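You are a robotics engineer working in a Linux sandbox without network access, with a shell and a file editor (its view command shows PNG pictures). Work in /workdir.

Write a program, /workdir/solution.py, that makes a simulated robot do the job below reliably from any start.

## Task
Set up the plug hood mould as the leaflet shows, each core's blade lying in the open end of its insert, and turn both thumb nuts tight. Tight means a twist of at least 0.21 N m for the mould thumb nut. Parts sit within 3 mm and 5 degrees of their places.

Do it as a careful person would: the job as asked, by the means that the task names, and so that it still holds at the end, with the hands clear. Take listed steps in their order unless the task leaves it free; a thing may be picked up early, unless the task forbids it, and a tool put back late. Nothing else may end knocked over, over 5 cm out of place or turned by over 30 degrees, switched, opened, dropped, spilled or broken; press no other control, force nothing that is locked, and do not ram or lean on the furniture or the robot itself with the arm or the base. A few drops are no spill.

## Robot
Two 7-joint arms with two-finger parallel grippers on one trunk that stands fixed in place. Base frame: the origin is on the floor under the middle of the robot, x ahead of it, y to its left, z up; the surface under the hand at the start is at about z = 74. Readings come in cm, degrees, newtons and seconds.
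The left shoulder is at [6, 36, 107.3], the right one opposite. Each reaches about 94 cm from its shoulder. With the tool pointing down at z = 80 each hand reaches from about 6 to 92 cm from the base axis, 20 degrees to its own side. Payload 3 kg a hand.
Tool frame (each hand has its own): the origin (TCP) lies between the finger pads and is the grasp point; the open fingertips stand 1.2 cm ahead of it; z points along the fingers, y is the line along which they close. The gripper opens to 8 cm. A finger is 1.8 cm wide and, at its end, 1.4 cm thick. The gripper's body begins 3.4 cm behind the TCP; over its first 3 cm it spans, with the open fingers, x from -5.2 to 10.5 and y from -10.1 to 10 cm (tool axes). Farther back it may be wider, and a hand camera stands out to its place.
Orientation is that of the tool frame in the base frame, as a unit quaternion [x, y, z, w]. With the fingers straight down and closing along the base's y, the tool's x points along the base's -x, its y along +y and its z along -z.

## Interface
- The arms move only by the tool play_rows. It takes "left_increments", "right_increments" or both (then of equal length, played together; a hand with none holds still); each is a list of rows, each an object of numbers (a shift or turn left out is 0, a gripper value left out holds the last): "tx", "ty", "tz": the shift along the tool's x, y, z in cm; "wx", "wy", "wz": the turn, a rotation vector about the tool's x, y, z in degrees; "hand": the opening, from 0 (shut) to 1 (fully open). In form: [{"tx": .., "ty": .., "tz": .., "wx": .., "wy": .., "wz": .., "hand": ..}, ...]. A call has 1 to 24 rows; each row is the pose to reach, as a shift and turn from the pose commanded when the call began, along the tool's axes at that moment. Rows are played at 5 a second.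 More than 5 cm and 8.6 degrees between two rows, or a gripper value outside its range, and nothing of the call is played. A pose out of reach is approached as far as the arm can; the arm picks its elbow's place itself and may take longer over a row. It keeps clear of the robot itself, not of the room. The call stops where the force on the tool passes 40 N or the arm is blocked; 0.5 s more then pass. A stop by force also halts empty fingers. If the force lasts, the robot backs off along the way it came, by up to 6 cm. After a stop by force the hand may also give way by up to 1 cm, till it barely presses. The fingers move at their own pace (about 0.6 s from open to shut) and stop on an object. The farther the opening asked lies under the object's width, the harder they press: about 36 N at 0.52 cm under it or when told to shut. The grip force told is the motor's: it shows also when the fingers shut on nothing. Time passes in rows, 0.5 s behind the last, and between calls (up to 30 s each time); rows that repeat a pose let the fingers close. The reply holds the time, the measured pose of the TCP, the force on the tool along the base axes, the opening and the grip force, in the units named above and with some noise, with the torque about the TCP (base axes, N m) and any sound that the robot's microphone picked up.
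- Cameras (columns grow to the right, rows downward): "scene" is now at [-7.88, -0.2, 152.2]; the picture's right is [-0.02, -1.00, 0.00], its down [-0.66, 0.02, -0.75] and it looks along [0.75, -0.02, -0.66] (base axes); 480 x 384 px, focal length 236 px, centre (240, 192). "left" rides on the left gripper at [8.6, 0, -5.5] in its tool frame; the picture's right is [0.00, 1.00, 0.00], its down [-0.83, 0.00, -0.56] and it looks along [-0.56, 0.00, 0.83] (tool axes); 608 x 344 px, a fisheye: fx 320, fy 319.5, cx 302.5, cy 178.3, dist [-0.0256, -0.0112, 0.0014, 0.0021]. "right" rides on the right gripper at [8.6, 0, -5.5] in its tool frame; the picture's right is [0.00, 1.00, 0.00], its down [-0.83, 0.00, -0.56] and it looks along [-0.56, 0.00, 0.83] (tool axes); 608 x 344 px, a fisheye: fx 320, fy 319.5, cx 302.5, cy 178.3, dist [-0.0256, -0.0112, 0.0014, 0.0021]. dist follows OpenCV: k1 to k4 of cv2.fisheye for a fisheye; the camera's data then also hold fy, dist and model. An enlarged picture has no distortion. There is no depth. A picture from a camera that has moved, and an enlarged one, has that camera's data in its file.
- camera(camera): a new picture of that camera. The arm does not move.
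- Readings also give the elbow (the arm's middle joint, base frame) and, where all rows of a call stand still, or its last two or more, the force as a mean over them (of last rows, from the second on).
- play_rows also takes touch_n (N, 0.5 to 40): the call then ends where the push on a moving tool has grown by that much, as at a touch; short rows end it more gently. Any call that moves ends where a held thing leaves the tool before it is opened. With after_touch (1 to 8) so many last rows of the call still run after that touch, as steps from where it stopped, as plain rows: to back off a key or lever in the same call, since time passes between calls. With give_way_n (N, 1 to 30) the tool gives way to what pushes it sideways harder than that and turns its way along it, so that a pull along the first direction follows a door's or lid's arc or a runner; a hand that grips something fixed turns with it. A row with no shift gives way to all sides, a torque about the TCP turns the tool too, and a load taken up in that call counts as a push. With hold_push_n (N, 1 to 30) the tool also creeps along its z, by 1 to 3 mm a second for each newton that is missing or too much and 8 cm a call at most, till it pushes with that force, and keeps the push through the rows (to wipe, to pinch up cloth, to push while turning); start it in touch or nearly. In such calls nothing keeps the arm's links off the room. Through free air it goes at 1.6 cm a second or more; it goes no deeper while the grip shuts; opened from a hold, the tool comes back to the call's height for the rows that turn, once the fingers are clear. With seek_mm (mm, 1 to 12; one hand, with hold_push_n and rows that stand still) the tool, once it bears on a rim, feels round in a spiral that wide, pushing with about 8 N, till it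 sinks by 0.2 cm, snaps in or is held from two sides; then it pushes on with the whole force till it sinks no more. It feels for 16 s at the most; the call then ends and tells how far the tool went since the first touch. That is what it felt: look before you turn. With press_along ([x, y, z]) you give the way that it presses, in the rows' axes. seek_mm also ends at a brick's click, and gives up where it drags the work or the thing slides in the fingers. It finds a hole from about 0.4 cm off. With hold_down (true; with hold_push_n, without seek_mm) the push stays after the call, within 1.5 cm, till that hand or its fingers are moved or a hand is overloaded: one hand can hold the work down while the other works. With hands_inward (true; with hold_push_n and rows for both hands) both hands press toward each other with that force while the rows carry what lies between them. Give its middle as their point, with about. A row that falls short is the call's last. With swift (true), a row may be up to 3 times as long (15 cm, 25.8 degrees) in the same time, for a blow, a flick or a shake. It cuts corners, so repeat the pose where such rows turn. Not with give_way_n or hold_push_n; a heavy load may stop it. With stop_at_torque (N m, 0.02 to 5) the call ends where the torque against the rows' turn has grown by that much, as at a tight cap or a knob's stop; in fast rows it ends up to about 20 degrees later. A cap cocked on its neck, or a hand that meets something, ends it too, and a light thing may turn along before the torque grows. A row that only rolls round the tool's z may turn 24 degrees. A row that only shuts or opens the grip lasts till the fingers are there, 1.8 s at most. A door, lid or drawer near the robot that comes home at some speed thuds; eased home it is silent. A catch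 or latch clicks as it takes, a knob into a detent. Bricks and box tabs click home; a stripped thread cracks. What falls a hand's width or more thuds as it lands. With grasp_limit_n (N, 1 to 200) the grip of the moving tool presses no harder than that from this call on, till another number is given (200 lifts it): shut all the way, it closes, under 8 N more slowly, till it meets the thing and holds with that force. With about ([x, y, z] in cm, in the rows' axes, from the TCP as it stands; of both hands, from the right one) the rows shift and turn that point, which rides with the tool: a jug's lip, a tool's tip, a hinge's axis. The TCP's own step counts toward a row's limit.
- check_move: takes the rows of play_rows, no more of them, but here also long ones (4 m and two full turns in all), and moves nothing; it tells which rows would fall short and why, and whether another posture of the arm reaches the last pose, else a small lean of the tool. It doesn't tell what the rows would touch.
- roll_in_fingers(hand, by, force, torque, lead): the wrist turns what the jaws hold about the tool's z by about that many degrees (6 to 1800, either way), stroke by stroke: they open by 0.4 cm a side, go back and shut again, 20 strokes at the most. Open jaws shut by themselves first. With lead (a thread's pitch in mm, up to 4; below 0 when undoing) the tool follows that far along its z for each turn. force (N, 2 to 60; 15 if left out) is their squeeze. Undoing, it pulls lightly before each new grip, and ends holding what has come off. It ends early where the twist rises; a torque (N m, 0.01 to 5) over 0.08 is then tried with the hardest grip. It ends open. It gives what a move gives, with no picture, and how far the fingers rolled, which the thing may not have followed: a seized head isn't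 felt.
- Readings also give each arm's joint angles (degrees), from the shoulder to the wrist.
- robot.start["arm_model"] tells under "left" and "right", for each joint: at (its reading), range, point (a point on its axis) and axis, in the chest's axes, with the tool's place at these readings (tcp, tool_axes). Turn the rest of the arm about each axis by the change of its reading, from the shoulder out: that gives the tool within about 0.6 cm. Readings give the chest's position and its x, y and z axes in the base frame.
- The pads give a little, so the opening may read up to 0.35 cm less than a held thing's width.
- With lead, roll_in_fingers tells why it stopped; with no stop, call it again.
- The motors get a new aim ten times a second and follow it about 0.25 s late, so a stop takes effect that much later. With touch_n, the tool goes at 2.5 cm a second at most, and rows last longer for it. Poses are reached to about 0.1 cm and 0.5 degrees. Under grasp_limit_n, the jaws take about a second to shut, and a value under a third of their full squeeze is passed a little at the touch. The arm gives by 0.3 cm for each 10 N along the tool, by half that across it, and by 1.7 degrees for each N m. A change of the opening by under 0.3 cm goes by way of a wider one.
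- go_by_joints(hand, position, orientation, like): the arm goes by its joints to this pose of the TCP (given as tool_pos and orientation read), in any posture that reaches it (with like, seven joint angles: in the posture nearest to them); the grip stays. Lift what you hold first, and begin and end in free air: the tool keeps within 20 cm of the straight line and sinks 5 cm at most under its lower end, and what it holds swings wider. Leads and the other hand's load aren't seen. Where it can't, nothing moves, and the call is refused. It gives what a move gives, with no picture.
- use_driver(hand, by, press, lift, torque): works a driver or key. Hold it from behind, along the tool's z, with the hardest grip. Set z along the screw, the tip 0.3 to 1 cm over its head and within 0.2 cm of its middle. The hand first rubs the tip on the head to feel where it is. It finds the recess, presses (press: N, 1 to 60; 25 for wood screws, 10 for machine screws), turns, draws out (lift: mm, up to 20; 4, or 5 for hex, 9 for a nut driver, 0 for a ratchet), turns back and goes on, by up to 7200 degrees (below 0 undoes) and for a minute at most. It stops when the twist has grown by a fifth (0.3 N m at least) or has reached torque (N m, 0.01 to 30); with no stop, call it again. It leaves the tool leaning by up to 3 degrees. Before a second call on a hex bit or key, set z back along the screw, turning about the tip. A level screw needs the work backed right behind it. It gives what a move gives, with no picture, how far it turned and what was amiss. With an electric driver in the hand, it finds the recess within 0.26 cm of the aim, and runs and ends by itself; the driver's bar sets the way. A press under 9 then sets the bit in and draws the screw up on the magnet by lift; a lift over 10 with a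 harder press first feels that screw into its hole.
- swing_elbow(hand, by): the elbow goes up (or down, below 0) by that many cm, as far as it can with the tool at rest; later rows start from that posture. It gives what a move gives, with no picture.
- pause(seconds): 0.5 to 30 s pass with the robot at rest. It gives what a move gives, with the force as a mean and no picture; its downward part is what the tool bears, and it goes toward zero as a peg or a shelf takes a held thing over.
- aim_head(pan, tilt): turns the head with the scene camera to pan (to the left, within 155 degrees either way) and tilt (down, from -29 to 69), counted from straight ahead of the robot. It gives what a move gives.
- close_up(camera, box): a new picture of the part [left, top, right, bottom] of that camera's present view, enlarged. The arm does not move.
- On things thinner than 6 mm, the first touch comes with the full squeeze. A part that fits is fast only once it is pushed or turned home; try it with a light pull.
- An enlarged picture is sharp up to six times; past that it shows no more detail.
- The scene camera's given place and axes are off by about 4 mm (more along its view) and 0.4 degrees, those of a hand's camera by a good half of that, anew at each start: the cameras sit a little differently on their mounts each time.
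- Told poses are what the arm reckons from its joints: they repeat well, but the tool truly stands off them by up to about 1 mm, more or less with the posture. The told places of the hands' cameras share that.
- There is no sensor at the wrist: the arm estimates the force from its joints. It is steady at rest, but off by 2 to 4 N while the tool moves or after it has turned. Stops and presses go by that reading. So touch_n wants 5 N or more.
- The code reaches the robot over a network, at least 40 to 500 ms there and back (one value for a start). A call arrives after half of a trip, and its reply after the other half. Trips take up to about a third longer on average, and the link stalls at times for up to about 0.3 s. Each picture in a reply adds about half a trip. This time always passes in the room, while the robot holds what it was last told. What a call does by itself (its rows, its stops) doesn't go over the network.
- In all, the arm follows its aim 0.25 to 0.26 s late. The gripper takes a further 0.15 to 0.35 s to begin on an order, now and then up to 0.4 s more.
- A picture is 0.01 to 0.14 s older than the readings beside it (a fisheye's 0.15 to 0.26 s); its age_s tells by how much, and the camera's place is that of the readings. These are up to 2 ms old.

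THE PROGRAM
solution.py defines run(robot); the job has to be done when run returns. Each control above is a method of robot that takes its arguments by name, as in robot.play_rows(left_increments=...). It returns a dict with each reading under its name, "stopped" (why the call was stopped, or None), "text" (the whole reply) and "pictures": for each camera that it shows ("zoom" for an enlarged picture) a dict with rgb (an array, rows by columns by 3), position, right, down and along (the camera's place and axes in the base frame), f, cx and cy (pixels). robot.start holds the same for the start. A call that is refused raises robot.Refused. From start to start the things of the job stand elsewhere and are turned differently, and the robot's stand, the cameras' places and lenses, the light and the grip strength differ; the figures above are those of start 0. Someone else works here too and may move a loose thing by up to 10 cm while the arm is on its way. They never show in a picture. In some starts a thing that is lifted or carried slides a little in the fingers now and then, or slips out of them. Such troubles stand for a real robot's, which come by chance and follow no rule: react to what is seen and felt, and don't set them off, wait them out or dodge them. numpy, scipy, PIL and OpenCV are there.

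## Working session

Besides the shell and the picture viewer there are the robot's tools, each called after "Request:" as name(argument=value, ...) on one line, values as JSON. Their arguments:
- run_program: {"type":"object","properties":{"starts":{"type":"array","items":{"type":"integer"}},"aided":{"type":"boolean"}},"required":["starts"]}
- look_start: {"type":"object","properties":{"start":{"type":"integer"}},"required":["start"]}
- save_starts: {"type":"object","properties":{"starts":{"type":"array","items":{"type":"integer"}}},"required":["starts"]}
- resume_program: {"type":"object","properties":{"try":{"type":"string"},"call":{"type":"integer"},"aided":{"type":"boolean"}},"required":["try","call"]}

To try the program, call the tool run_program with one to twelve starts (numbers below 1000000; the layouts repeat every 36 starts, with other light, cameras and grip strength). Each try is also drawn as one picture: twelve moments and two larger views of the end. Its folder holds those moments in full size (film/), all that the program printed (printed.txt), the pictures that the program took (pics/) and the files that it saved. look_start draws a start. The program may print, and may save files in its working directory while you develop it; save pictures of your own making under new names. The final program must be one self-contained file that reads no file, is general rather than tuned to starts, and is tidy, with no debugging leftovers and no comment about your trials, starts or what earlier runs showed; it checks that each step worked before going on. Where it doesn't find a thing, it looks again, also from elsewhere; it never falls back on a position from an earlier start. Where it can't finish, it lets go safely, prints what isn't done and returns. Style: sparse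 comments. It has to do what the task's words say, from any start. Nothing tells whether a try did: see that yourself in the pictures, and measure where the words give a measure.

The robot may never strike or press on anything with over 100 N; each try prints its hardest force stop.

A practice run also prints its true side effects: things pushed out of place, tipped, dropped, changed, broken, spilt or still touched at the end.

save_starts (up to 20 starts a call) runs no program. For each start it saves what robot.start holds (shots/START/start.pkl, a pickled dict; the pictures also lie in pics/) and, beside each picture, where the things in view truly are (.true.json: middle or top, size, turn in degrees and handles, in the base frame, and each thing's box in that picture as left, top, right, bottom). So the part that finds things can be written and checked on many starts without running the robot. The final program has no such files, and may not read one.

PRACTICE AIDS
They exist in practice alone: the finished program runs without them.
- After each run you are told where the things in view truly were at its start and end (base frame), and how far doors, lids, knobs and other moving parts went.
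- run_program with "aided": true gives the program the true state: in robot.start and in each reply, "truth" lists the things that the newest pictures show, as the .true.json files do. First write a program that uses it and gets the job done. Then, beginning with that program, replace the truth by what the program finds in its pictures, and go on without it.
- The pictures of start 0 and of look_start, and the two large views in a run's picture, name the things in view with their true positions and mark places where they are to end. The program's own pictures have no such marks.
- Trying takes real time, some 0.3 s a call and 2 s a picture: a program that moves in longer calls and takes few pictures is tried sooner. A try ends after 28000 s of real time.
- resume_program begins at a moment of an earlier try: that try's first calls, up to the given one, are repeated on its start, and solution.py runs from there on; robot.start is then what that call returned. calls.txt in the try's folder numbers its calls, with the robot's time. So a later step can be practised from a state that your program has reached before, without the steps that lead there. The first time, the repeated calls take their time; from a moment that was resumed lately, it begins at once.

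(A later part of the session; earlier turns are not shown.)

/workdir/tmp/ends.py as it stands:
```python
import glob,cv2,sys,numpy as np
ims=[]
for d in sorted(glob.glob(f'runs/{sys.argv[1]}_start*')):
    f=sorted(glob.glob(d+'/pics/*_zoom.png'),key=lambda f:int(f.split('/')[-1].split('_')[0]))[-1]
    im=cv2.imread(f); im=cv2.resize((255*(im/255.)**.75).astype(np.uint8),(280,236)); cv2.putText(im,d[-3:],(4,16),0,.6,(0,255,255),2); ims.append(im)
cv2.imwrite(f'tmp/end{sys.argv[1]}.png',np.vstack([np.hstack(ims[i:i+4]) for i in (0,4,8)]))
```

View /workdir/tmp/end037.png

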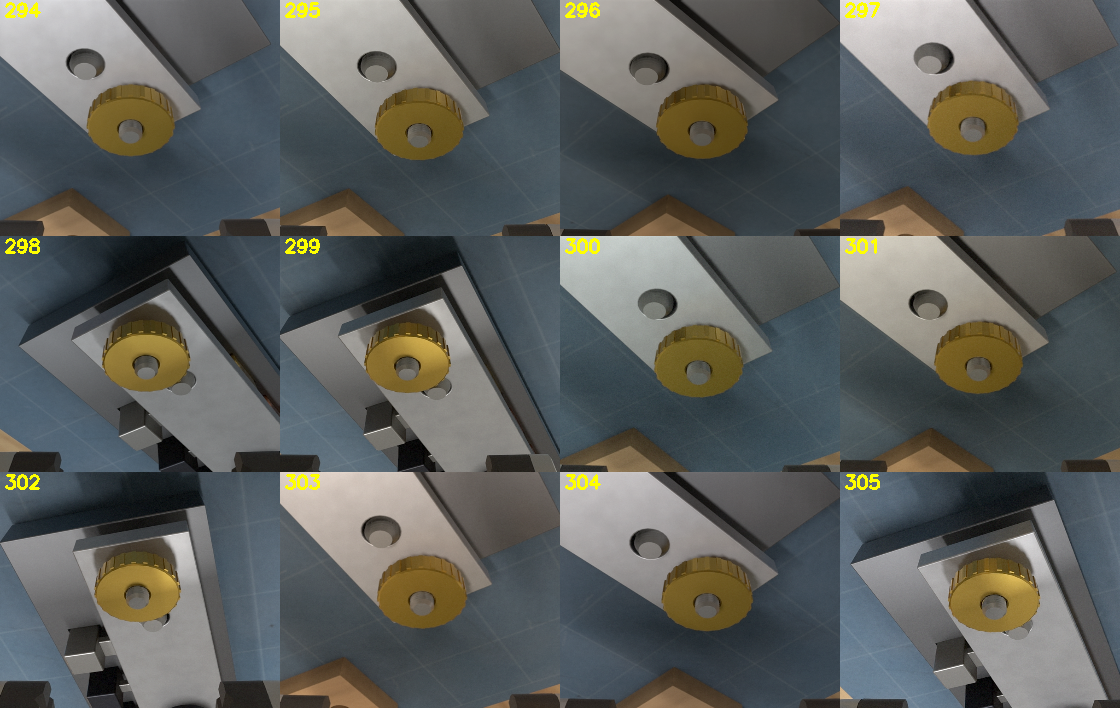

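Request:
run_program(starts=[282,283,284,285,286,287,288,289,290,291,292,293], aided=false)

```text
start 282: the program ran to its end; ended at 950 s after 361 calls; force stops 1, the hardest at 40 N; side effects: none; picture: runs/038_start282/film.png
truly, at the start (base frame, cm): brass cavity insert middle [58.2, 16.9, 75.0], turned -90.0 degrees; wide core pin middle [67.8, -21.5, 75.6], turned 53.0 degrees; copper cavity insert middle [65.5, 25.2, 75.0], turned -77.0 degrees; slim core pin middle [52.4, 1.7, 75.6], turned -70.0 degrees; copper cavity insert middle [53.3, 10.0, 75.0], turned -87.0 degrees; slim core pin middle [52.0, -6.7, 75.6], turned -65.0 degrees; brass cavity insert middle [67.4, 14.8, 75.0], turned -84.0 degrees; wide core pin middle [54.0, -12.9, 75.6], turned -92.0 degrees; guide pin middle [79.4, 26.0, 76.1], turned 15.0 degrees; guide pin middle [79.2, -10.5, 76.1], turned 99.0 degrees; mould top plate middle [71.7, -1.8, 74.8], turned -91.0 degrees; sprue bush middle [80.9, 2.6, 75.2], turned 0.0 degrees; mould thumb nut middle [80.7, 12.4, 74.8], turned -77.0 degrees; mould thumb nut middle [53.5, -26.9, 74.8], turned 91.0 degrees; nylon spacer middle [60.0, -33.9, 78.3], turned -90.0 degrees; return spring middle [66.0, -33.9, 79.0], turned -90.0 degrees
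truly, at the end (base frame, cm): brass cavity insert middle [64.3, -6.4, 76.4], turned -90.0 degrees; wide core pin middle [62.2, 4.5, 77.0], turned -90.0 degrees; copper cavity insert middle [64.3, -2.8, 76.4], turned -90.0 degrees; slim core pin middle [62.3, -2.8, 77.0], turned -90.0 degrees; copper cavity insert middle [64.4, 0.8, 76.4], turned -90.0 degrees; slim core pin middle [62.3, 0.9, 77.0], turned -90.0 degrees; brass cavity insert middle [64.3, 4.4, 76.4], turned -90.0 degrees; wide core pin middle [62.2, -6.4, 77.0], turned -90.0 degrees; guide pin middle [64.3, -9.2, 77.5], turned -75.0 degrees; guide pin middle [64.3, 7.3, 77.5], turned -170.0 degrees; mould top plate middle [64.3, -1.0, 78.2], turned -90.0 degrees; sprue bush middle [64.4, -1.0, 79.2], turned -1.0 degrees; mould thumb nut middle [64.3, 9.8, 79.8], turned -108.0 degrees; mould thumb nut middle [64.3, -11.8, 79.8], turned 14.0 degrees; nylon spacer middle [60.0, -39.5, 78.3], turned -90.0 degrees; nylon spacer middle [60.0, -33.9, 78.3], turned -90.0 degrees
The mould is set up and both thumb nuts are tight.

start 283: the program ran to its end; ended at 846 s after 391 calls; force stops 0; side effects: none; picture: runs/038_start283/film.png
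truly, at the start (base frame, cm): brass cavity insert middle [53.8, 20.7, 75.0], turned -116.0 degrees; wide core pin middle [53.9, -7.7, 75.6], turned 113.0 degrees; copper cavity insert middle [68.3, 22.9, 75.0], turned -123.0 degrees; slim core pin middle [54.4, -16.8, 75.6], turned -94.0 degrees; copper cavity insert middle [48.7, 5.6, 75.0], turned -70.0 degrees; slim core pin middle [82.0, -12.2, 75.6], turned -25.0 degrees; brass cavity insert middle [60.0, 18.4, 75.0], turned -93.0 degrees; wide core pin middle [63.6, -21.8, 75.6], turned -66.0 degrees; guide pin middle [78.8, 28.3, 76.1], turned 38.0 degrees; guide pin middle [42.6, 8.0, 76.1], turned 67.0 degrees; mould top plate middle [75.3, -1.0, 74.8], turned -88.0 degrees; sprue bush middle [41.3, -8.8, 75.2], turned -17.0 degrees; mould thumb nut middle [81.7, 5.7, 74.8], turned -92.0 degrees; mould thumb nut middle [71.7, -26.7, 74.8], turned -89.0 degrees; guide rod middle [72.5, -33.9, 84.2], turned -90.0 degrees; press iron middle [80.0, -36.7, 87.8], turned -90.0 degrees
truly, at the end (base frame, cm): brass cavity insert middle [64.3, 4.4, 76.4], turned -90.0 degrees; wide core pin middle [62.1, -6.4, 77.0], turned -90.0 degrees; copper cavity insert middle [64.2, 0.8, 76.4], turned -90.0 degrees; slim core pin middle [62.1, -2.8, 77.0], turned -90.0 degrees; copper cavity insert middle [64.3, -2.7, 76.4], turned -90.0 degrees; slim core pin middle [62.1, 0.8, 77.0], turned -90.0 degrees; brass cavity insert middle [64.2, -6.3, 76.4], turned -90.0 degrees; wide core pin middle [62.1, 4.4, 77.0], turned -90.0 degrees; guide pin middle [64.3, -9.2, 77.5], turned -52.0 degrees; guide pin middle [64.3, 7.2, 77.5], turned 158.0 degrees; mould top plate middle [64.3, -1.0, 78.2], turned -90.0 degrees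; sprue bush middle [64.3, -1.0, 79.2], turned -16.0 degrees; mould thumb nut middle [64.2, 9.8, 79.8], turned -144.0 degrees; mould thumb nut middle [64.2, -11.8, 79.8], turned -96.0 degrees; nylon spacer middle [60.0, -39.5, 78.3], turned -90.0 degrees; nylon spacer middle [60.0, -33.9, 78.3], turned -90.0 degrees
Setback with the slim core: the slim core is not in the fingers
The mould is set up and both thumb nuts are tight.

start 284: the program ran to its end; ended at 883 s after 377 calls; force stops 1, the hardest at 40 N; side effects: none; picture: runs/038_start284/film.png
truly, at the start (base frame, cm): brass cavity insert middle [58.2, 25.4, 75.0], turned -125.0 degrees; wide core pin middle [59.2, -20.1, 75.6], turned -44.0 degrees; copper cavity insert middle [67.5, 25.6, 75.0], turned -104.0 degrees; slim core pin middle [48.0, -13.2, 75.6], turned 170.0 degrees; copper cavity insert middle [51.7, 5.7, 75.0], turned -118.0 degrees; slim core pin middle [54.3, -13.7, 75.6], turned 60.0 degrees; brass cavity insert middle [67.0, 16.0, 75.0], turned -70.0 degrees; wide core pin middle [43.1, -4.5, 75.6], turned 94.0 degrees; guide pin middle [81.8, 26.3, 76.1], turned -98.0 degrees; guide pin middle [70.1, 8.7, 76.1], turned 67.0 degrees; mould top plate middle [75.0, -1.0, 74.8], turned -90.0 degrees; sprue bush middle [83.5, -5.8, 75.2], turned -85.0 degrees; mould thumb nut middle [81.6, -0.3, 74.8], turned -104.0 degrees; mould thumb nut middle [53.9, -4.2, 74.8], turned -116.0 degrees; guide rod middle [72.5, -33.9, 84.2], turned -90.0 degrees; nylon spacer middle [60.0, -33.9, 78.3], turned -90.0 degrees
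truly, at the end (base frame, cm): brass cavity insert middle [64.2, -6.4, 76.4], turned -90.0 degrees; wide core pin middle [62.2, -6.4, 77.0], turned -90.0 degrees; copper cavity insert middle [64.3, -2.8, 76.4], turned -90.0 degrees; slim core pin middle [62.2, -2.8, 77.0], turned -90.0 degrees; copper cavity insert middle [64.3, 0.8, 76.4], turned -91.0 degrees; slim core pin middle [62.2, 0.8, 77.0], turned -90.0 degrees; brass cavity insert middle [64.3, 4.4, 76.4], turned -90.0 degrees; wide core pin middle [62.1, 4.4, 77.0], turned -90.0 degrees; guide pin middle [64.2, -9.2, 77.5], turned -38.0 degrees; guide pin middle [64.3, 7.2, 77.5], turned 142.0 degrees; mould top plate middle [64.3, -1.0, 78.2], turned -90.0 degrees; sprue bush middle [64.2, -1.0, 79.2], turned -85.0 degrees; mould thumb nut middle [64.3, 9.8, 79.8], turned -74.0 degrees; mould thumb nut middle [64.3, -11.8, 79.8], turned -116.0 degrees; nylon spacer middle [60.0, -39.5, 78.3], turned -90.0 degrees; nylon spacer middle [60.0, -33.9, 78.3], turned -90.0 degrees
Setback with the guide pin: the guide pin is not where it was seen
The mould is set up and both thumb nuts are tight.

start 285: the program ran to its end; ended at 791 s after 346 calls; force stops 0; side effects: none; picture: runs/038_start285/film.png
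truly, at the start (base frame, cm): brass cavity insert middle [53.0, 14.3, 75.0], turned -124.0 degrees; wide core pin middle [57.6, 5.0, 75.6], turned 128.0 degrees; copper cavity insert middle [69.6, 18.5, 75.0], turned -66.0 degrees; slim core pin middle [59.3, -43.1, 75.6], turned 176.0 degrees; copper cavity insert middle [51.1, 1.0, 75.0], turned 155.0 degrees; slim core pin middle [47.2, -8.0, 75.6], turned 20.0 degrees; brass cavity insert middle [67.3, 11.6, 75.0], turned -52.0 degrees; wide core pin middle [64.3, -32.8, 75.6], turned -101.0 degrees; guide pin middle [88.2, 21.6, 76.1], turned 56.0 degrees; guide pin middle [88.3, -9.4, 76.1], turned 149.0 degrees; mould top plate middle [58.1, -16.8, 74.8], turned 90.0 degrees; sprue bush middle [80.8, -15.0, 75.2], turned -114.0 degrees; mould thumb nut middle [77.0, 0.4, 74.8], turned 117.0 degrees; mould thumb nut middle [65.4, -25.0, 74.8], turned -57.0 degrees; nylon spacer middle [65.0, -38.9, 78.3], turned -90.0 degrees; guide rod middle [77.5, -38.9, 84.2], turned -90.0 degrees
truly, at the end (base frame, cm): brass cavity insert middle [69.3, -11.4, 76.4], turned -90.0 degrees; wide core pin middle [67.1, -11.4, 77.0], turned -90.0 degrees; copper cavity insert middle [69.3, -7.8, 76.4], turned -90.0 degrees; slim core pin middle [67.2, -4.2, 77.0], turned -90.0 degrees; copper cavity insert middle [69.3, -4.2, 76.4], turned -90.0 degrees; slim core pin middle [67.1, -7.8, 77.0], turned -90.0 degrees; brass cavity insert middle [69.3, -0.6, 76.4], turned -90.0 degrees; wide core pin middle [67.1, -0.6, 77.0], turned -90.0 degrees; guide pin middle [69.3, -14.2, 77.5], turned -34.0 degrees; guide pin middle [69.3, 2.2, 77.5], turned -135.0 degrees; mould top plate middle [69.3, -6.0, 78.2], turned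 90.0 degrees; sprue bush middle [69.3, -6.1, 79.2], turned -113.0 degrees; mould thumb nut middle [69.2, 4.8, 79.8], turned 135.0 degrees; mould thumb nut middle [69.2, -16.8, 79.8], turned -85.0 degrees; nylon spacer middle [65.0, -44.5, 78.3], turned -90.0 degrees; nylon spacer middle [65.0, -38.9, 78.3], turned -90.0 degrees
The mould is set up and both thumb nuts are tight.

start 286: the program ran to its end; ended at 737 s after 341 calls; force stops 0; side effects: none; picture: runs/038_start286/film.png
truly, at the start (base frame, cm): brass cavity insert middle [44.2, 8.5, 75.0], turned 71.0 degrees; wide core pin middle [45.6, -39.9, 75.6], turned 150.0 degrees; copper cavity insert middle [67.1, 19.6, 75.0], turned -90.0 degrees; slim core pin middle [62.3, -24.0, 75.6], turned 26.0 degrees; copper cavity insert middle [54.1, 8.9, 75.0], turned -91.0 degrees; slim core pin middle [52.9, -5.0, 75.6], turned -23.0 degrees; brass cavity insert middle [66.1, 12.5, 75.0], turned -121.0 degrees; wide core pin middle [38.4, -24.2, 75.6], turned 61.0 degrees; guide pin middle [55.0, -13.3, 76.1], turned -112.0 degrees; guide pin middle [78.0, 1.2, 76.1], turned -133.0 degrees; mould top plate middle [72.1, -6.6, 74.8], turned -87.0 degrees; sprue bush middle [82.1, -11.8, 75.2], turned 126.0 degrees; mould thumb nut middle [83.2, 5.1, 74.8], turned -175.0 degrees; mould thumb nut middle [69.6, -27.8, 74.8], turned 14.0 degrees; nylon spacer middle [60.0, -38.9, 78.3], turned -90.0 degrees; return spring middle [66.0, -38.9, 79.0], turned -90.0 degrees
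truly, at the end (base frame, cm): brass cavity insert middle [64.3, -0.6, 76.4], turned -90.0 degrees; wide core pin middle [62.2, -0.6, 77.0], turned -90.0 degrees; copper cavity insert middle [64.2, -7.8, 76.4], turned -90.0 degrees; slim core pin middle [62.1, -7.8, 77.0], turned -90.0 degrees; copper cavity insert middle [64.3, -4.2, 76.4], turned -90.0 degrees; slim core pin middle [62.1, -4.2, 77.0], turned -90.0 degrees; brass cavity insert middle [64.3, -11.4, 76.4], turned -90.0 degrees; wide core pin middle [62.1, -11.4, 77.0], turned -90.0 degrees; guide pin middle [64.3, -14.2, 77.5], turned 173.0 degrees; guide pin middle [64.2, 2.2, 77.5], turned -58.0 degrees; mould top plate middle [64.3, -6.0, 78.2], turned -90.0 degrees; sprue bush middle [64.2, -6.0, 79.2], turned 125.0 degrees; mould thumb nut middle [64.2, 4.8, 79.8], turned 126.0 degrees; mould thumb nut middle [64.3, -16.8, 79.8], turned -16.0 degrees; nylon spacer middle [60.0, -44.5, 78.3], turned -90.0 degrees; nylon spacer middle [60.0, -38.9, 78.3], turned -90.0 degrees
The mould is set up and both thumb nuts are tight.

start 287: the program ran to its end; ended at 1163 s after 381 calls; force stops 1, the hardest at 40 N; side effects: none; picture: runs/038_start287/film.png
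truly, at the start (base frame, cm): brass cavity insert middle [49.7, 4.8, 75.0], turned -80.0 degrees; wide core pin middle [59.9, -8.6, 75.6], turned 29.0 degrees; copper cavity insert middle [69.9, 15.9, 75.0], turned -117.0 degrees; slim core pin middle [59.8, -26.5, 75.6], turned 102.0 degrees; copper cavity insert middle [51.9, -2.6, 75.0], turned -79.0 degrees; slim core pin middle [69.8, -23.1, 75.6], turned 70.0 degrees; brass cavity insert middle [72.5, 10.3, 75.0], turned -94.0 degrees; wide core pin middle [93.5, -33.5, 75.6], turned 95.0 degrees; guide pin middle [54.4, -10.3, 76.1], turned 180.0 degrees; guide pin middle [60.0, 17.4, 76.1], turned -102.0 degrees; mould top plate middle [83.2, -4.5, 74.8], turned 95.0 degrees; sprue bush middle [84.0, -33.4, 75.2], turned -4.0 degrees; mould thumb nut middle [80.4, 25.6, 74.8], turned -77.0 degrees; mould thumb nut middle [58.7, 4.4, 74.8], turned -96.0 degrees; nylon spacer middle [65.0, -38.9, 78.3], turned -90.0 degrees; guide rod middle [77.5, -38.9, 84.2], turned -90.0 degrees
truly, at the end (base frame, cm): brass cavity insert middle [69.3, -11.4, 76.4], turned -90.0 degrees; wide core pin middle [67.1, -11.4, 77.0], turned -91.0 degrees; copper cavity insert middle [69.3, -4.1, 76.4], turned -90.0 degrees; slim core pin middle [67.2, -4.1, 77.0], turned -89.0 degrees; copper cavity insert middle [69.3, -7.7, 76.4], turned -90.0 degrees; slim core pin middle [67.1, -7.8, 77.0], turned -90.0 degrees; brass cavity insert middle [69.2, -0.6, 76.4], turned -90.0 degrees; wide core pin middle [67.1, -0.6, 77.0], turned -90.0 degrees; guide pin middle [69.2, 2.2, 77.5], turned -81.0 degrees; guide pin middle [69.3, -14.2, 77.5], turned 18.0 degrees; mould top plate middle [69.3, -6.0, 78.2], turned 90.0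 degrees; sprue bush middle [69.2, -6.0, 79.2], turned 41.0 degrees; mould thumb nut middle [69.3, 4.8, 79.8], turned -54.0 degrees; mould thumb nut middle [69.2, -16.8, 79.8], turned -117.0 degrees; nylon spacer middle [65.0, -44.5, 78.3], turned -90.0 degrees; nylon spacer middle [65.0, -38.9, 78.3], turned -90.0 degrees
The mould is set up and both thumb nuts are tight.

start 288: the program ran to its end; ended at 977 s after 384 calls; force stops 0; side effects: none; picture: runs/038_start288/film.png
truly, at the start (base frame, cm): brass cavity insert middle [52.1, 13.1, 75.0], turned 157.0 degrees; wide core pin middle [58.8, -2.1, 75.6], turned 3.0 degrees; copper cavity insert middle [57.6, 7.9, 75.0], turned -95.0 degrees; slim core pin middle [54.9, -3.3, 75.6], turned 177.0 degrees; copper cavity insert middle [50.4, 5.0, 75.0], turned -80.0 degrees; slim core pin middle [55.2, -19.5, 75.6], turned -109.0 degrees; brass cavity insert middle [68.3, 19.2, 75.0], turned -88.0 degrees; wide core pin middle [86.9, -12.5, 75.6], turned -20.0 degrees; guide pin middle [87.6, 8.6, 76.1], turned -31.0 degrees; guide pin middle [93.6, 23.3, 76.1], turned -84.0 degrees; mould top plate middle [77.5, -3.6, 74.8], turned -88.0 degrees; sprue bush middle [54.7, -9.6, 75.2], turned -174.0 degrees; mould thumb nut middle [85.0, 31.1, 74.8], turned -171.0 degrees; mould thumb nut middle [62.3, -20.6, 74.8], turned -65.0 degrees; nylon spacer middle [65.0, -33.9, 78.3], turned -90.0 degrees; guide rod middle [77.5, -33.9, 84.2], turned -90.0 degrees
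truly, at the end (base frame, cm): brass cavity insert middle [69.3, -6.4, 76.4], turned -90.0 degrees; wide core pin middle [67.2, -6.4, 77.0], turned -90.0 degrees; copper cavity insert middle [69.2, 0.8, 76.4], turned -90.0 degrees; slim core pin middle [67.1, 0.8, 77.0], turned -90.0 degrees; copper cavity insert middle [69.3, -2.8, 76.4], turned -90.0 degrees; slim core pin middle [67.1, -2.8, 77.0], turned -90.0 degrees; brass cavity insert middle [69.2, 4.4, 76.4], turned -90.0 degrees; wide core pin middle [67.1, 4.4, 77.0], turned -90.0 degrees; guide pin middle [69.3, -9.2, 77.5], turned -106.0 degrees; guide pin middle [69.2, 7.2, 77.5], turned 21.0 degrees; mould top plate middle [69.2, -1.0, 78.2], turned -90.0 degrees; sprue bush middle [69.2, -1.1, 79.2], turned -175.0 degrees; mould thumb nut middle [69.2, 9.8, 79.8], turned 120.0 degrees; mould thumb nut middle [69.2, -11.8, 79.8], turned -87.0 degrees; nylon spacer middle [65.0, -39.5, 78.3], turned -90.0 degrees; nylon spacer middle [65.0, -33.9, 78.3], turned -90.0 degrees
Setback with the copper insert: stopped in row 1 (left hand): the held thing left the tool; the commanded pose is now the measured one
The mould is set up and both thumb nuts are tight.

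start 289: the program ran to its end; ended at 860 s after 383 calls; force stops 0; side effects: none; picture: runs/038_start289/film.png
truly, at the start (base frame, cm): brass cavity insert middle [58.0, 25.6, 75.0], turned -99.0 degrees; wide core pin middle [83.2, -26.6, 75.6], turned 70.0 degrees; copper cavity insert middle [65.5, 21.9, 75.0], turned -88.0 degrees; slim core pin middle [47.0, -14.9, 75.6], turned 169.0 degrees; copper cavity insert middle [54.7, 14.6, 75.0], turned -94.0 degrees; slim core pin middle [49.9, 3.4, 75.6], turned 19.0 degrees; brass cavity insert middle [67.1, 16.8, 75.0], turned -72.0 degrees; wide core pin middle [83.4, -14.0, 75.6], turned 25.0 degrees; guide pin middle [50.3, -2.5, 76.1], turned 77.0 degrees; guide pin middle [70.6, 3.0, 76.1], turned -107.0 degrees; mould top plate middle [76.3, -1.4, 74.8], turned -91.0 degrees; sprue bush middle [66.3, -18.8, 75.2], turned 164.0 degrees; mould thumb nut middle [84.2, 9.5, 74.8], turned -110.0 degrees; mould thumb nut middle [84.2, -0.2, 74.8], turned -165.0 degrees; press iron middle [80.0, -36.7, 87.8], turned -90.0 degrees; guide rod middle [72.5, -33.9, 84.2], turned -90.0 degrees
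truly, at the end (base frame, cm): brass cavity insert middle [64.2, -6.4, 76.4], turned -90.0 degrees; wide core pin middle [62.2, 4.4, 77.0], turned -90.0 degrees; copper cavity insert middle [64.3, -2.8, 76.4], turned -90.0 degrees; slim core pin middle [62.2, 0.8, 77.0], turned -90.0 degrees; copper cavity insert middle [64.3, 0.8, 76.4], turned -90.0 degrees; slim core pin middle [62.1, -2.8, 77.0], turned -90.0 degrees; brass cavity insert middle [64.3, 4.4, 76.4], turned -91.0 degrees; wide core pin middle [62.2, -6.4, 77.0], turned -90.0 degrees; guide pin middle [64.3, 7.2, 77.5], turned 167.0 degrees; guide pin middle [64.2, -9.2, 77.5], turned 163.0 degrees; mould top plate middle [64.3, -1.0, 78.2], turned -90.0 degrees; sprue bush middle [64.3, -1.0, 79.2], turned 164.0 degrees; mould thumb nut middle [64.2, -11.8, 79.8], turned -158.0 degrees; mould thumb nut middle [64.3, 9.8, 79.8], turned 89.0 degrees; nylon spacer middle [60.0, -39.5, 78.3], turned -90.0 degrees; nylon spacer middle [60.0, -33.9, 78.3], turned -90.0 degrees
The mould is set up and both thumb nuts are tight.

start 290: the program ran to its end; ended at 847 s after 390 calls; force stops 0; side effects: none; picture: runs/038_start290/film.png
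truly, at the start (base frame, cm): brass cavity insert middle [69.2, 14.6, 75.0], turned -75.0 degrees; wide core pin middle [49.3, 2.6, 75.6], turned 159.0 degrees; copper cavity insert middle [62.0, 16.7, 75.0], turned -85.0 degrees; slim core pin middle [83.1, -22.7, 75.6], turned -35.0 degrees; copper cavity insert middle [55.5, 5.2, 75.0], turned -88.0 degrees; slim core pin middle [46.6, -13.5, 75.6], turned -127.0 degrees; brass cavity insert middle [68.5, 6.9, 75.0], turned -72.0 degrees; wide core pin middle [47.2, -24.1, 75.6], turned -169.0 degrees; guide pin middle [79.3, 15.4, 76.1], turned 105.0 degrees; guide pin middle [81.8, -7.7, 76.1], turned 152.0 degrees; mould top plate middle [74.3, -10.5, 74.8], turned -99.0 degrees; sprue bush middle [67.8, -27.7, 75.2], turned 67.0 degrees; mould thumb nut middle [84.0, -2.1, 74.8], turned 73.0 degrees; mould thumb nut middle [51.5, -31.7, 74.8], turned 149.0 degrees; nylon spacer middle [60.0, -43.9, 78.3], turned -90.0 degrees; guide rod middle [72.5, -43.9, 84.2], turned -90.0 degrees
truly, at the end (base frame, cm): brass cavity insert middle [64.3, -16.4, 76.4], turned -90.0 degrees; wide core pin middle [62.2, -5.6, 77.0], turned -90.0 degrees; copper cavity insert middle [64.3, -12.8, 76.4], turned -91.0 degrees; slim core pin middle [62.2, -9.2, 77.0], turned -90.0 degrees; copper cavity insert middle [64.3, -9.2, 76.4], turned -90.0 degrees; slim core pin middle [62.2, -12.7, 77.0], turned -90.0 degrees; brass cavity insert middle [64.3, -5.6, 76.4], turned -90.0 degrees; wide core pin middle [62.2, -16.4, 77.0], turned -90.0 degrees; guide pin middle [64.3, -19.2, 77.5], turned 13.0 degrees; guide pin middle [64.4, -2.8, 77.5], turned -133.0 degrees; mould top plate middle [64.4, -11.1, 78.2], turned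 -90.0 degrees; sprue bush middle [64.4, -11.1, 79.2], turned 67.0 degrees; mould thumb nut middle [64.3, -0.2, 79.8], turned 39.0 degrees; mould thumb nut middle [64.3, -21.8, 79.8], turned 136.0 degrees; nylon spacer middle [60.0, -49.5, 78.3], turned -90.0 degrees; nylon spacer middle [60.0, -43.9, 78.3], turned -90.0 degrees
Setback with the top plate: stopped in row 5 (right hand): the held thing left the tool; the commanded pose is now the measured one
Setback with the thumb nut: stopped in row 10 (right hand): the held thing left the tool; the commanded pose is now the measured one
Setback with the thumb nut: the thumb nut is not in the fingers
The mould is set up and both thumb nuts are tight.

start 291: the program ran to its end; ended at 814 s after 366 calls; force stops 1, the hardest at 40 N; side effects: none; picture: runs/038_start291/film.png
truly, at the start (base frame, cm): brass cavity insert middle [61.2, 22.0, 75.0], turned -53.0 degrees; wide core pin middle [55.6, 7.2, 75.6], turned -129.0 degrees; copper cavity insert middle [74.9, 26.0, 75.0], turned -94.0 degrees; slim core pin middle [52.4, -0.9, 75.6], turned -12.0 degrees; copper cavity insert middle [57.8, 16.5, 75.0], turned -80.0 degrees; slim core pin middle [57.8, -10.9, 75.6], turned -42.0 degrees; brass cavity insert middle [71.0, 19.1, 75.0], turned 83.0 degrees; wide core pin middle [47.4, -8.1, 75.6], turned 108.0 degrees; guide pin middle [75.2, 14.7, 76.1], turned -51.0 degrees; guide pin middle [75.4, 5.5, 76.1], turned -9.0 degrees; mould top plate middle [81.1, 0.3, 74.8], turned -94.0 degrees; sprue bush middle [70.4, -21.9, 75.2], turned -101.0 degrees; mould thumb nut middle [88.9, 11.1, 74.8], turned -106.0 degrees; mould thumb nut middle [76.3, -23.3, 74.8], turned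 -134.0 degrees; nylon spacer middle [65.0, -33.9, 78.3], turned -90.0 degrees; return spring middle [71.0, -33.9, 79.0], turned -90.0 degrees
truly, at the end (base frame, cm): brass cavity insert middle [69.3, -6.4, 76.4], turned -90.0 degrees; wide core pin middle [67.2, -6.4, 77.0], turned -90.0 degrees; copper cavity insert middle [69.3, -2.7, 76.4], turned -90.0 degrees; slim core pin middle [67.1, 0.8, 77.0], turned -89.0 degrees; copper cavity insert middle [69.3, 0.8, 76.4], turned -90.0 degrees; slim core pin middle [67.1, -2.8, 77.0], turned -90.0 degrees; brass cavity insert middle [69.3, 4.5, 76.4], turned -90.0 degrees; wide core pin middle [67.1, 4.5, 77.0], turned -90.0 degrees; guide pin middle [69.3, 7.2, 77.5], turned -81.0 degrees; guide pin middle [69.3, -9.1, 77.5], turned 81.0 degrees; mould top plate middle [69.2, -0.9, 78.2], turned -90.0 degrees; sprue bush middle [69.2, -0.9, 79.2], turned -101.0 degrees; mould thumb nut middle [69.2, 9.8, 79.8], turned -55.0 degrees; mould thumb nut middle [69.3, -11.8, 79.8], turned -158.0 degrees; nylon spacer middle [65.0, -39.5, 78.3], turned -90.0 degrees; nylon spacer middle [65.0, -33.9, 78.3], turned -90.0 degrees
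The mould is set up and both thumb nuts are tight.

start 292: the program ran to its end; ended at 796 s after 382 calls; force stops 1, the hardest at 40 N; side effects: none; picture: runs/038_start292/film.png
truly, at the start (base frame, cm): brass cavity insert middle [47.8, 22.4, 75.0], turned -98.0 degrees; wide core pin middle [47.7, -6.2, 75.6], turned -83.0 degrees; copper cavity insert middle [61.4, 26.5, 75.0], turned -97.0 degrees; slim core pin middle [60.7, -18.1, 75.6], turned 93.0 degrees; copper cavity insert middle [47.4, 9.6, 75.0], turned -60.0 degrees; slim core pin middle [72.1, -17.1, 75.6], turned -179.0 degrees; brass cavity insert middle [63.8, 19.9, 75.0], turned -66.0 degrees; wide core pin middle [52.5, -13.3, 75.6], turned 105.0 degrees; guide pin middle [74.2, 31.0, 76.1], turned 103.0 degrees; guide pin middle [55.1, 15.7, 76.1], turned 27.0 degrees; mould top plate middle [72.8, 1.4, 74.8], turned -86.0 degrees; sprue bush middle [42.9, -12.0, 75.2], turned -156.0 degrees; mould thumb nut middle [78.9, 7.5, 74.8], turned -3.0 degrees; mould thumb nut middle [81.5, 2.2, 74.8], turned 111.0 degrees; mould bolster middle [63.0, -1.0, 77.6], turned -90.0 degrees; nylon spacer middle [60.0, -33.9, 78.3], turned -90.0 degrees
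truly, at the end (base frame, cm): brass cavity insert middle [64.2, -6.4, 76.4], turned -90.0 degrees; wide core pin middle [62.1, -6.4, 77.0], turned -90.0 degrees; copper cavity insert middle [64.2, -2.7, 76.4], turned -89.0 degrees; slim core pin middle [62.1, 0.8, 77.0], turned -90.0 degrees; copper cavity insert middle [64.2, 0.9, 76.4], turned -90.0 degrees; slim core pin middle [62.2, -2.8, 77.0], turned -90.0 degrees; brass cavity insert middle [64.2, 4.5, 76.4], turned -90.0 degrees; wide core pin middle [62.1, 4.5, 77.0], turned -90.0 degrees; guide pin middle [64.3, -9.1, 77.5], turned 14.0 degrees; guide pin middle [64.2, 7.2, 77.5], turned 118.0 degrees; mould top plate middle [64.2, -1.0, 78.2], turned -90.0 degrees; sprue bush middle [64.3, -1.0, 79.2], turned -155.0 degrees; mould thumb nut middle [64.3, -11.7, 79.8], turned 14.0 degrees; mould thumb nut middle [64.2, 9.9, 79.8], turned 101.0 degrees; nylon spacer middle [60.0, -39.5, 78.3], turned -90.0 degrees; nylon spacer middle [60.0, -33.9, 78.3], turned -90.0 degrees
The mould is set up and both thumb nuts are tight.

start 293: the program ran to its end; ended at 832 s after 385 calls; force stops 1, the hardest at 40 N; side effects: none; picture: runs/038_start293/film.png
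truly, at the start (base frame, cm): brass cavity insert middle [49.8, 7.5, 75.0], turned -110.0 degrees; wide core pin middle [51.5, -20.9, 75.6], turned -8.0 degrees; copper cavity insert middle [64.5, 15.3, 75.0], turned -67.0 degrees; slim core pin middle [45.2, -9.4, 75.6], turned 159.0 degrees; copper cavity insert middle [49.7, -1.2, 75.0], turned -88.0 degrees; slim core pin middle [55.5, -28.7, 75.6], turned -161.0 degrees; brass cavity insert middle [60.8, 7.0, 75.0], turned -85.0 degrees; wide core pin middle [35.0, -21.0, 75.6], turned 123.0 degrees; guide pin middle [50.2, 3.1, 76.1], turned -41.0 degrees; guide pin middle [65.4, 6.2, 76.1], turned -47.0 degrees; mould top plate middle [76.2, -10.7, 74.8], turned -94.0 degrees; sprue bush middle [47.5, -28.1, 75.2], turned -124.0 degrees; mould thumb nut middle [84.3, -3.5, 74.8], turned -1.0 degrees; mould thumb nut middle [52.4, -10.7, 74.8], turned -165.0 degrees; mould bolster middle [63.0, -11.0, 77.6], turned -90.0 degrees; nylon spacer middle [60.0, -43.9, 78.3], turned -90.0 degrees
truly, at the end (base frame, cm): brass cavity insert middle [64.3, -16.4, 76.4], turned -90.0 degrees; wide core pin middle [62.2, -16.4, 77.0], turned -90.0 degrees; copper cavity insert middle [64.3, -12.8, 76.4], turned -90.0 degrees; slim core pin middle [62.2, -12.8, 77.0], turned -90.0 degrees; copper cavity insert middle [64.3, -9.2, 76.4], turned -90.0 degrees; slim core pin middle [62.2, -9.2, 77.0], turned -90.0 degrees; brass cavity insert middle [64.3, -5.6, 76.4], turned -90.0 degrees; wide core pin middle [62.2, -5.6, 77.0], turned -90.0 degrees; guide pin middle [64.3, -19.2, 77.5], turned 154.0 degrees; guide pin middle [64.3, -2.8, 77.5], turned 13.0 degrees; mould top plate middle [64.3, -11.0, 78.2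], turned -90.0 degrees; sprue bush middle [64.3, -11.1, 79.2], turned -123.0 degrees; mould thumb nut middle [64.3, -0.2, 79.8], turned -102.0 degrees; mould thumb nut middle [64.3, -21.8, 79.8], turned -162.0 degrees; nylon spacer middle [60.0, -49.5, 78.3], turned -90.0 degrees; nylon spacer middle [60.0, -43.9, 78.3], turned -90.0 degrees
Setback with the copper insert: the copper insert is not in the fingers
The mould is set up and both thumb nuts are tight.
```

```bash
cd /workdir; cmp solution.py tmp/sol_036.py && cmp solution.py runs/038_start293/solution.py && echo same
python3 tmp/ends.py 038
P="runs/03[678]_start*/printed.txt"
for k in "both thumb nuts are tight" "left the tool" "not in the fingers" "not where it was seen" "within reach" "Not done"; do echo "$k: tries $(grep -l "$k" $P | wc -l), times $(cat $P | grep -c "$k")"; done
cat $P | grep Setback | grep -v "left the tool\|not in the fingers\|not where it was seen\|within reach"
```

```text
same
both thumb nuts are tight: tries 36, times 36
left the tool: tries 9, times 15
not in the fingers: tries 7, times 7
not where it was seen: tries 5, times 5
within reach: tries 2, times 2
Not done: tries 0, times 0
```

View /workdir/tmp/end038.png

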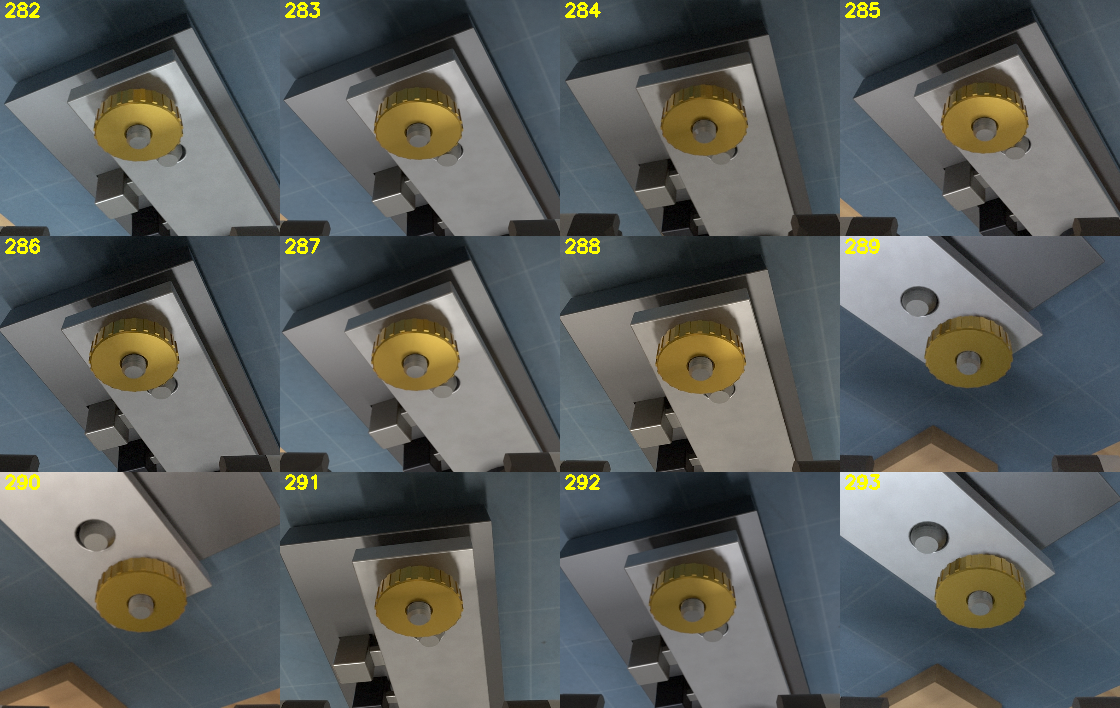

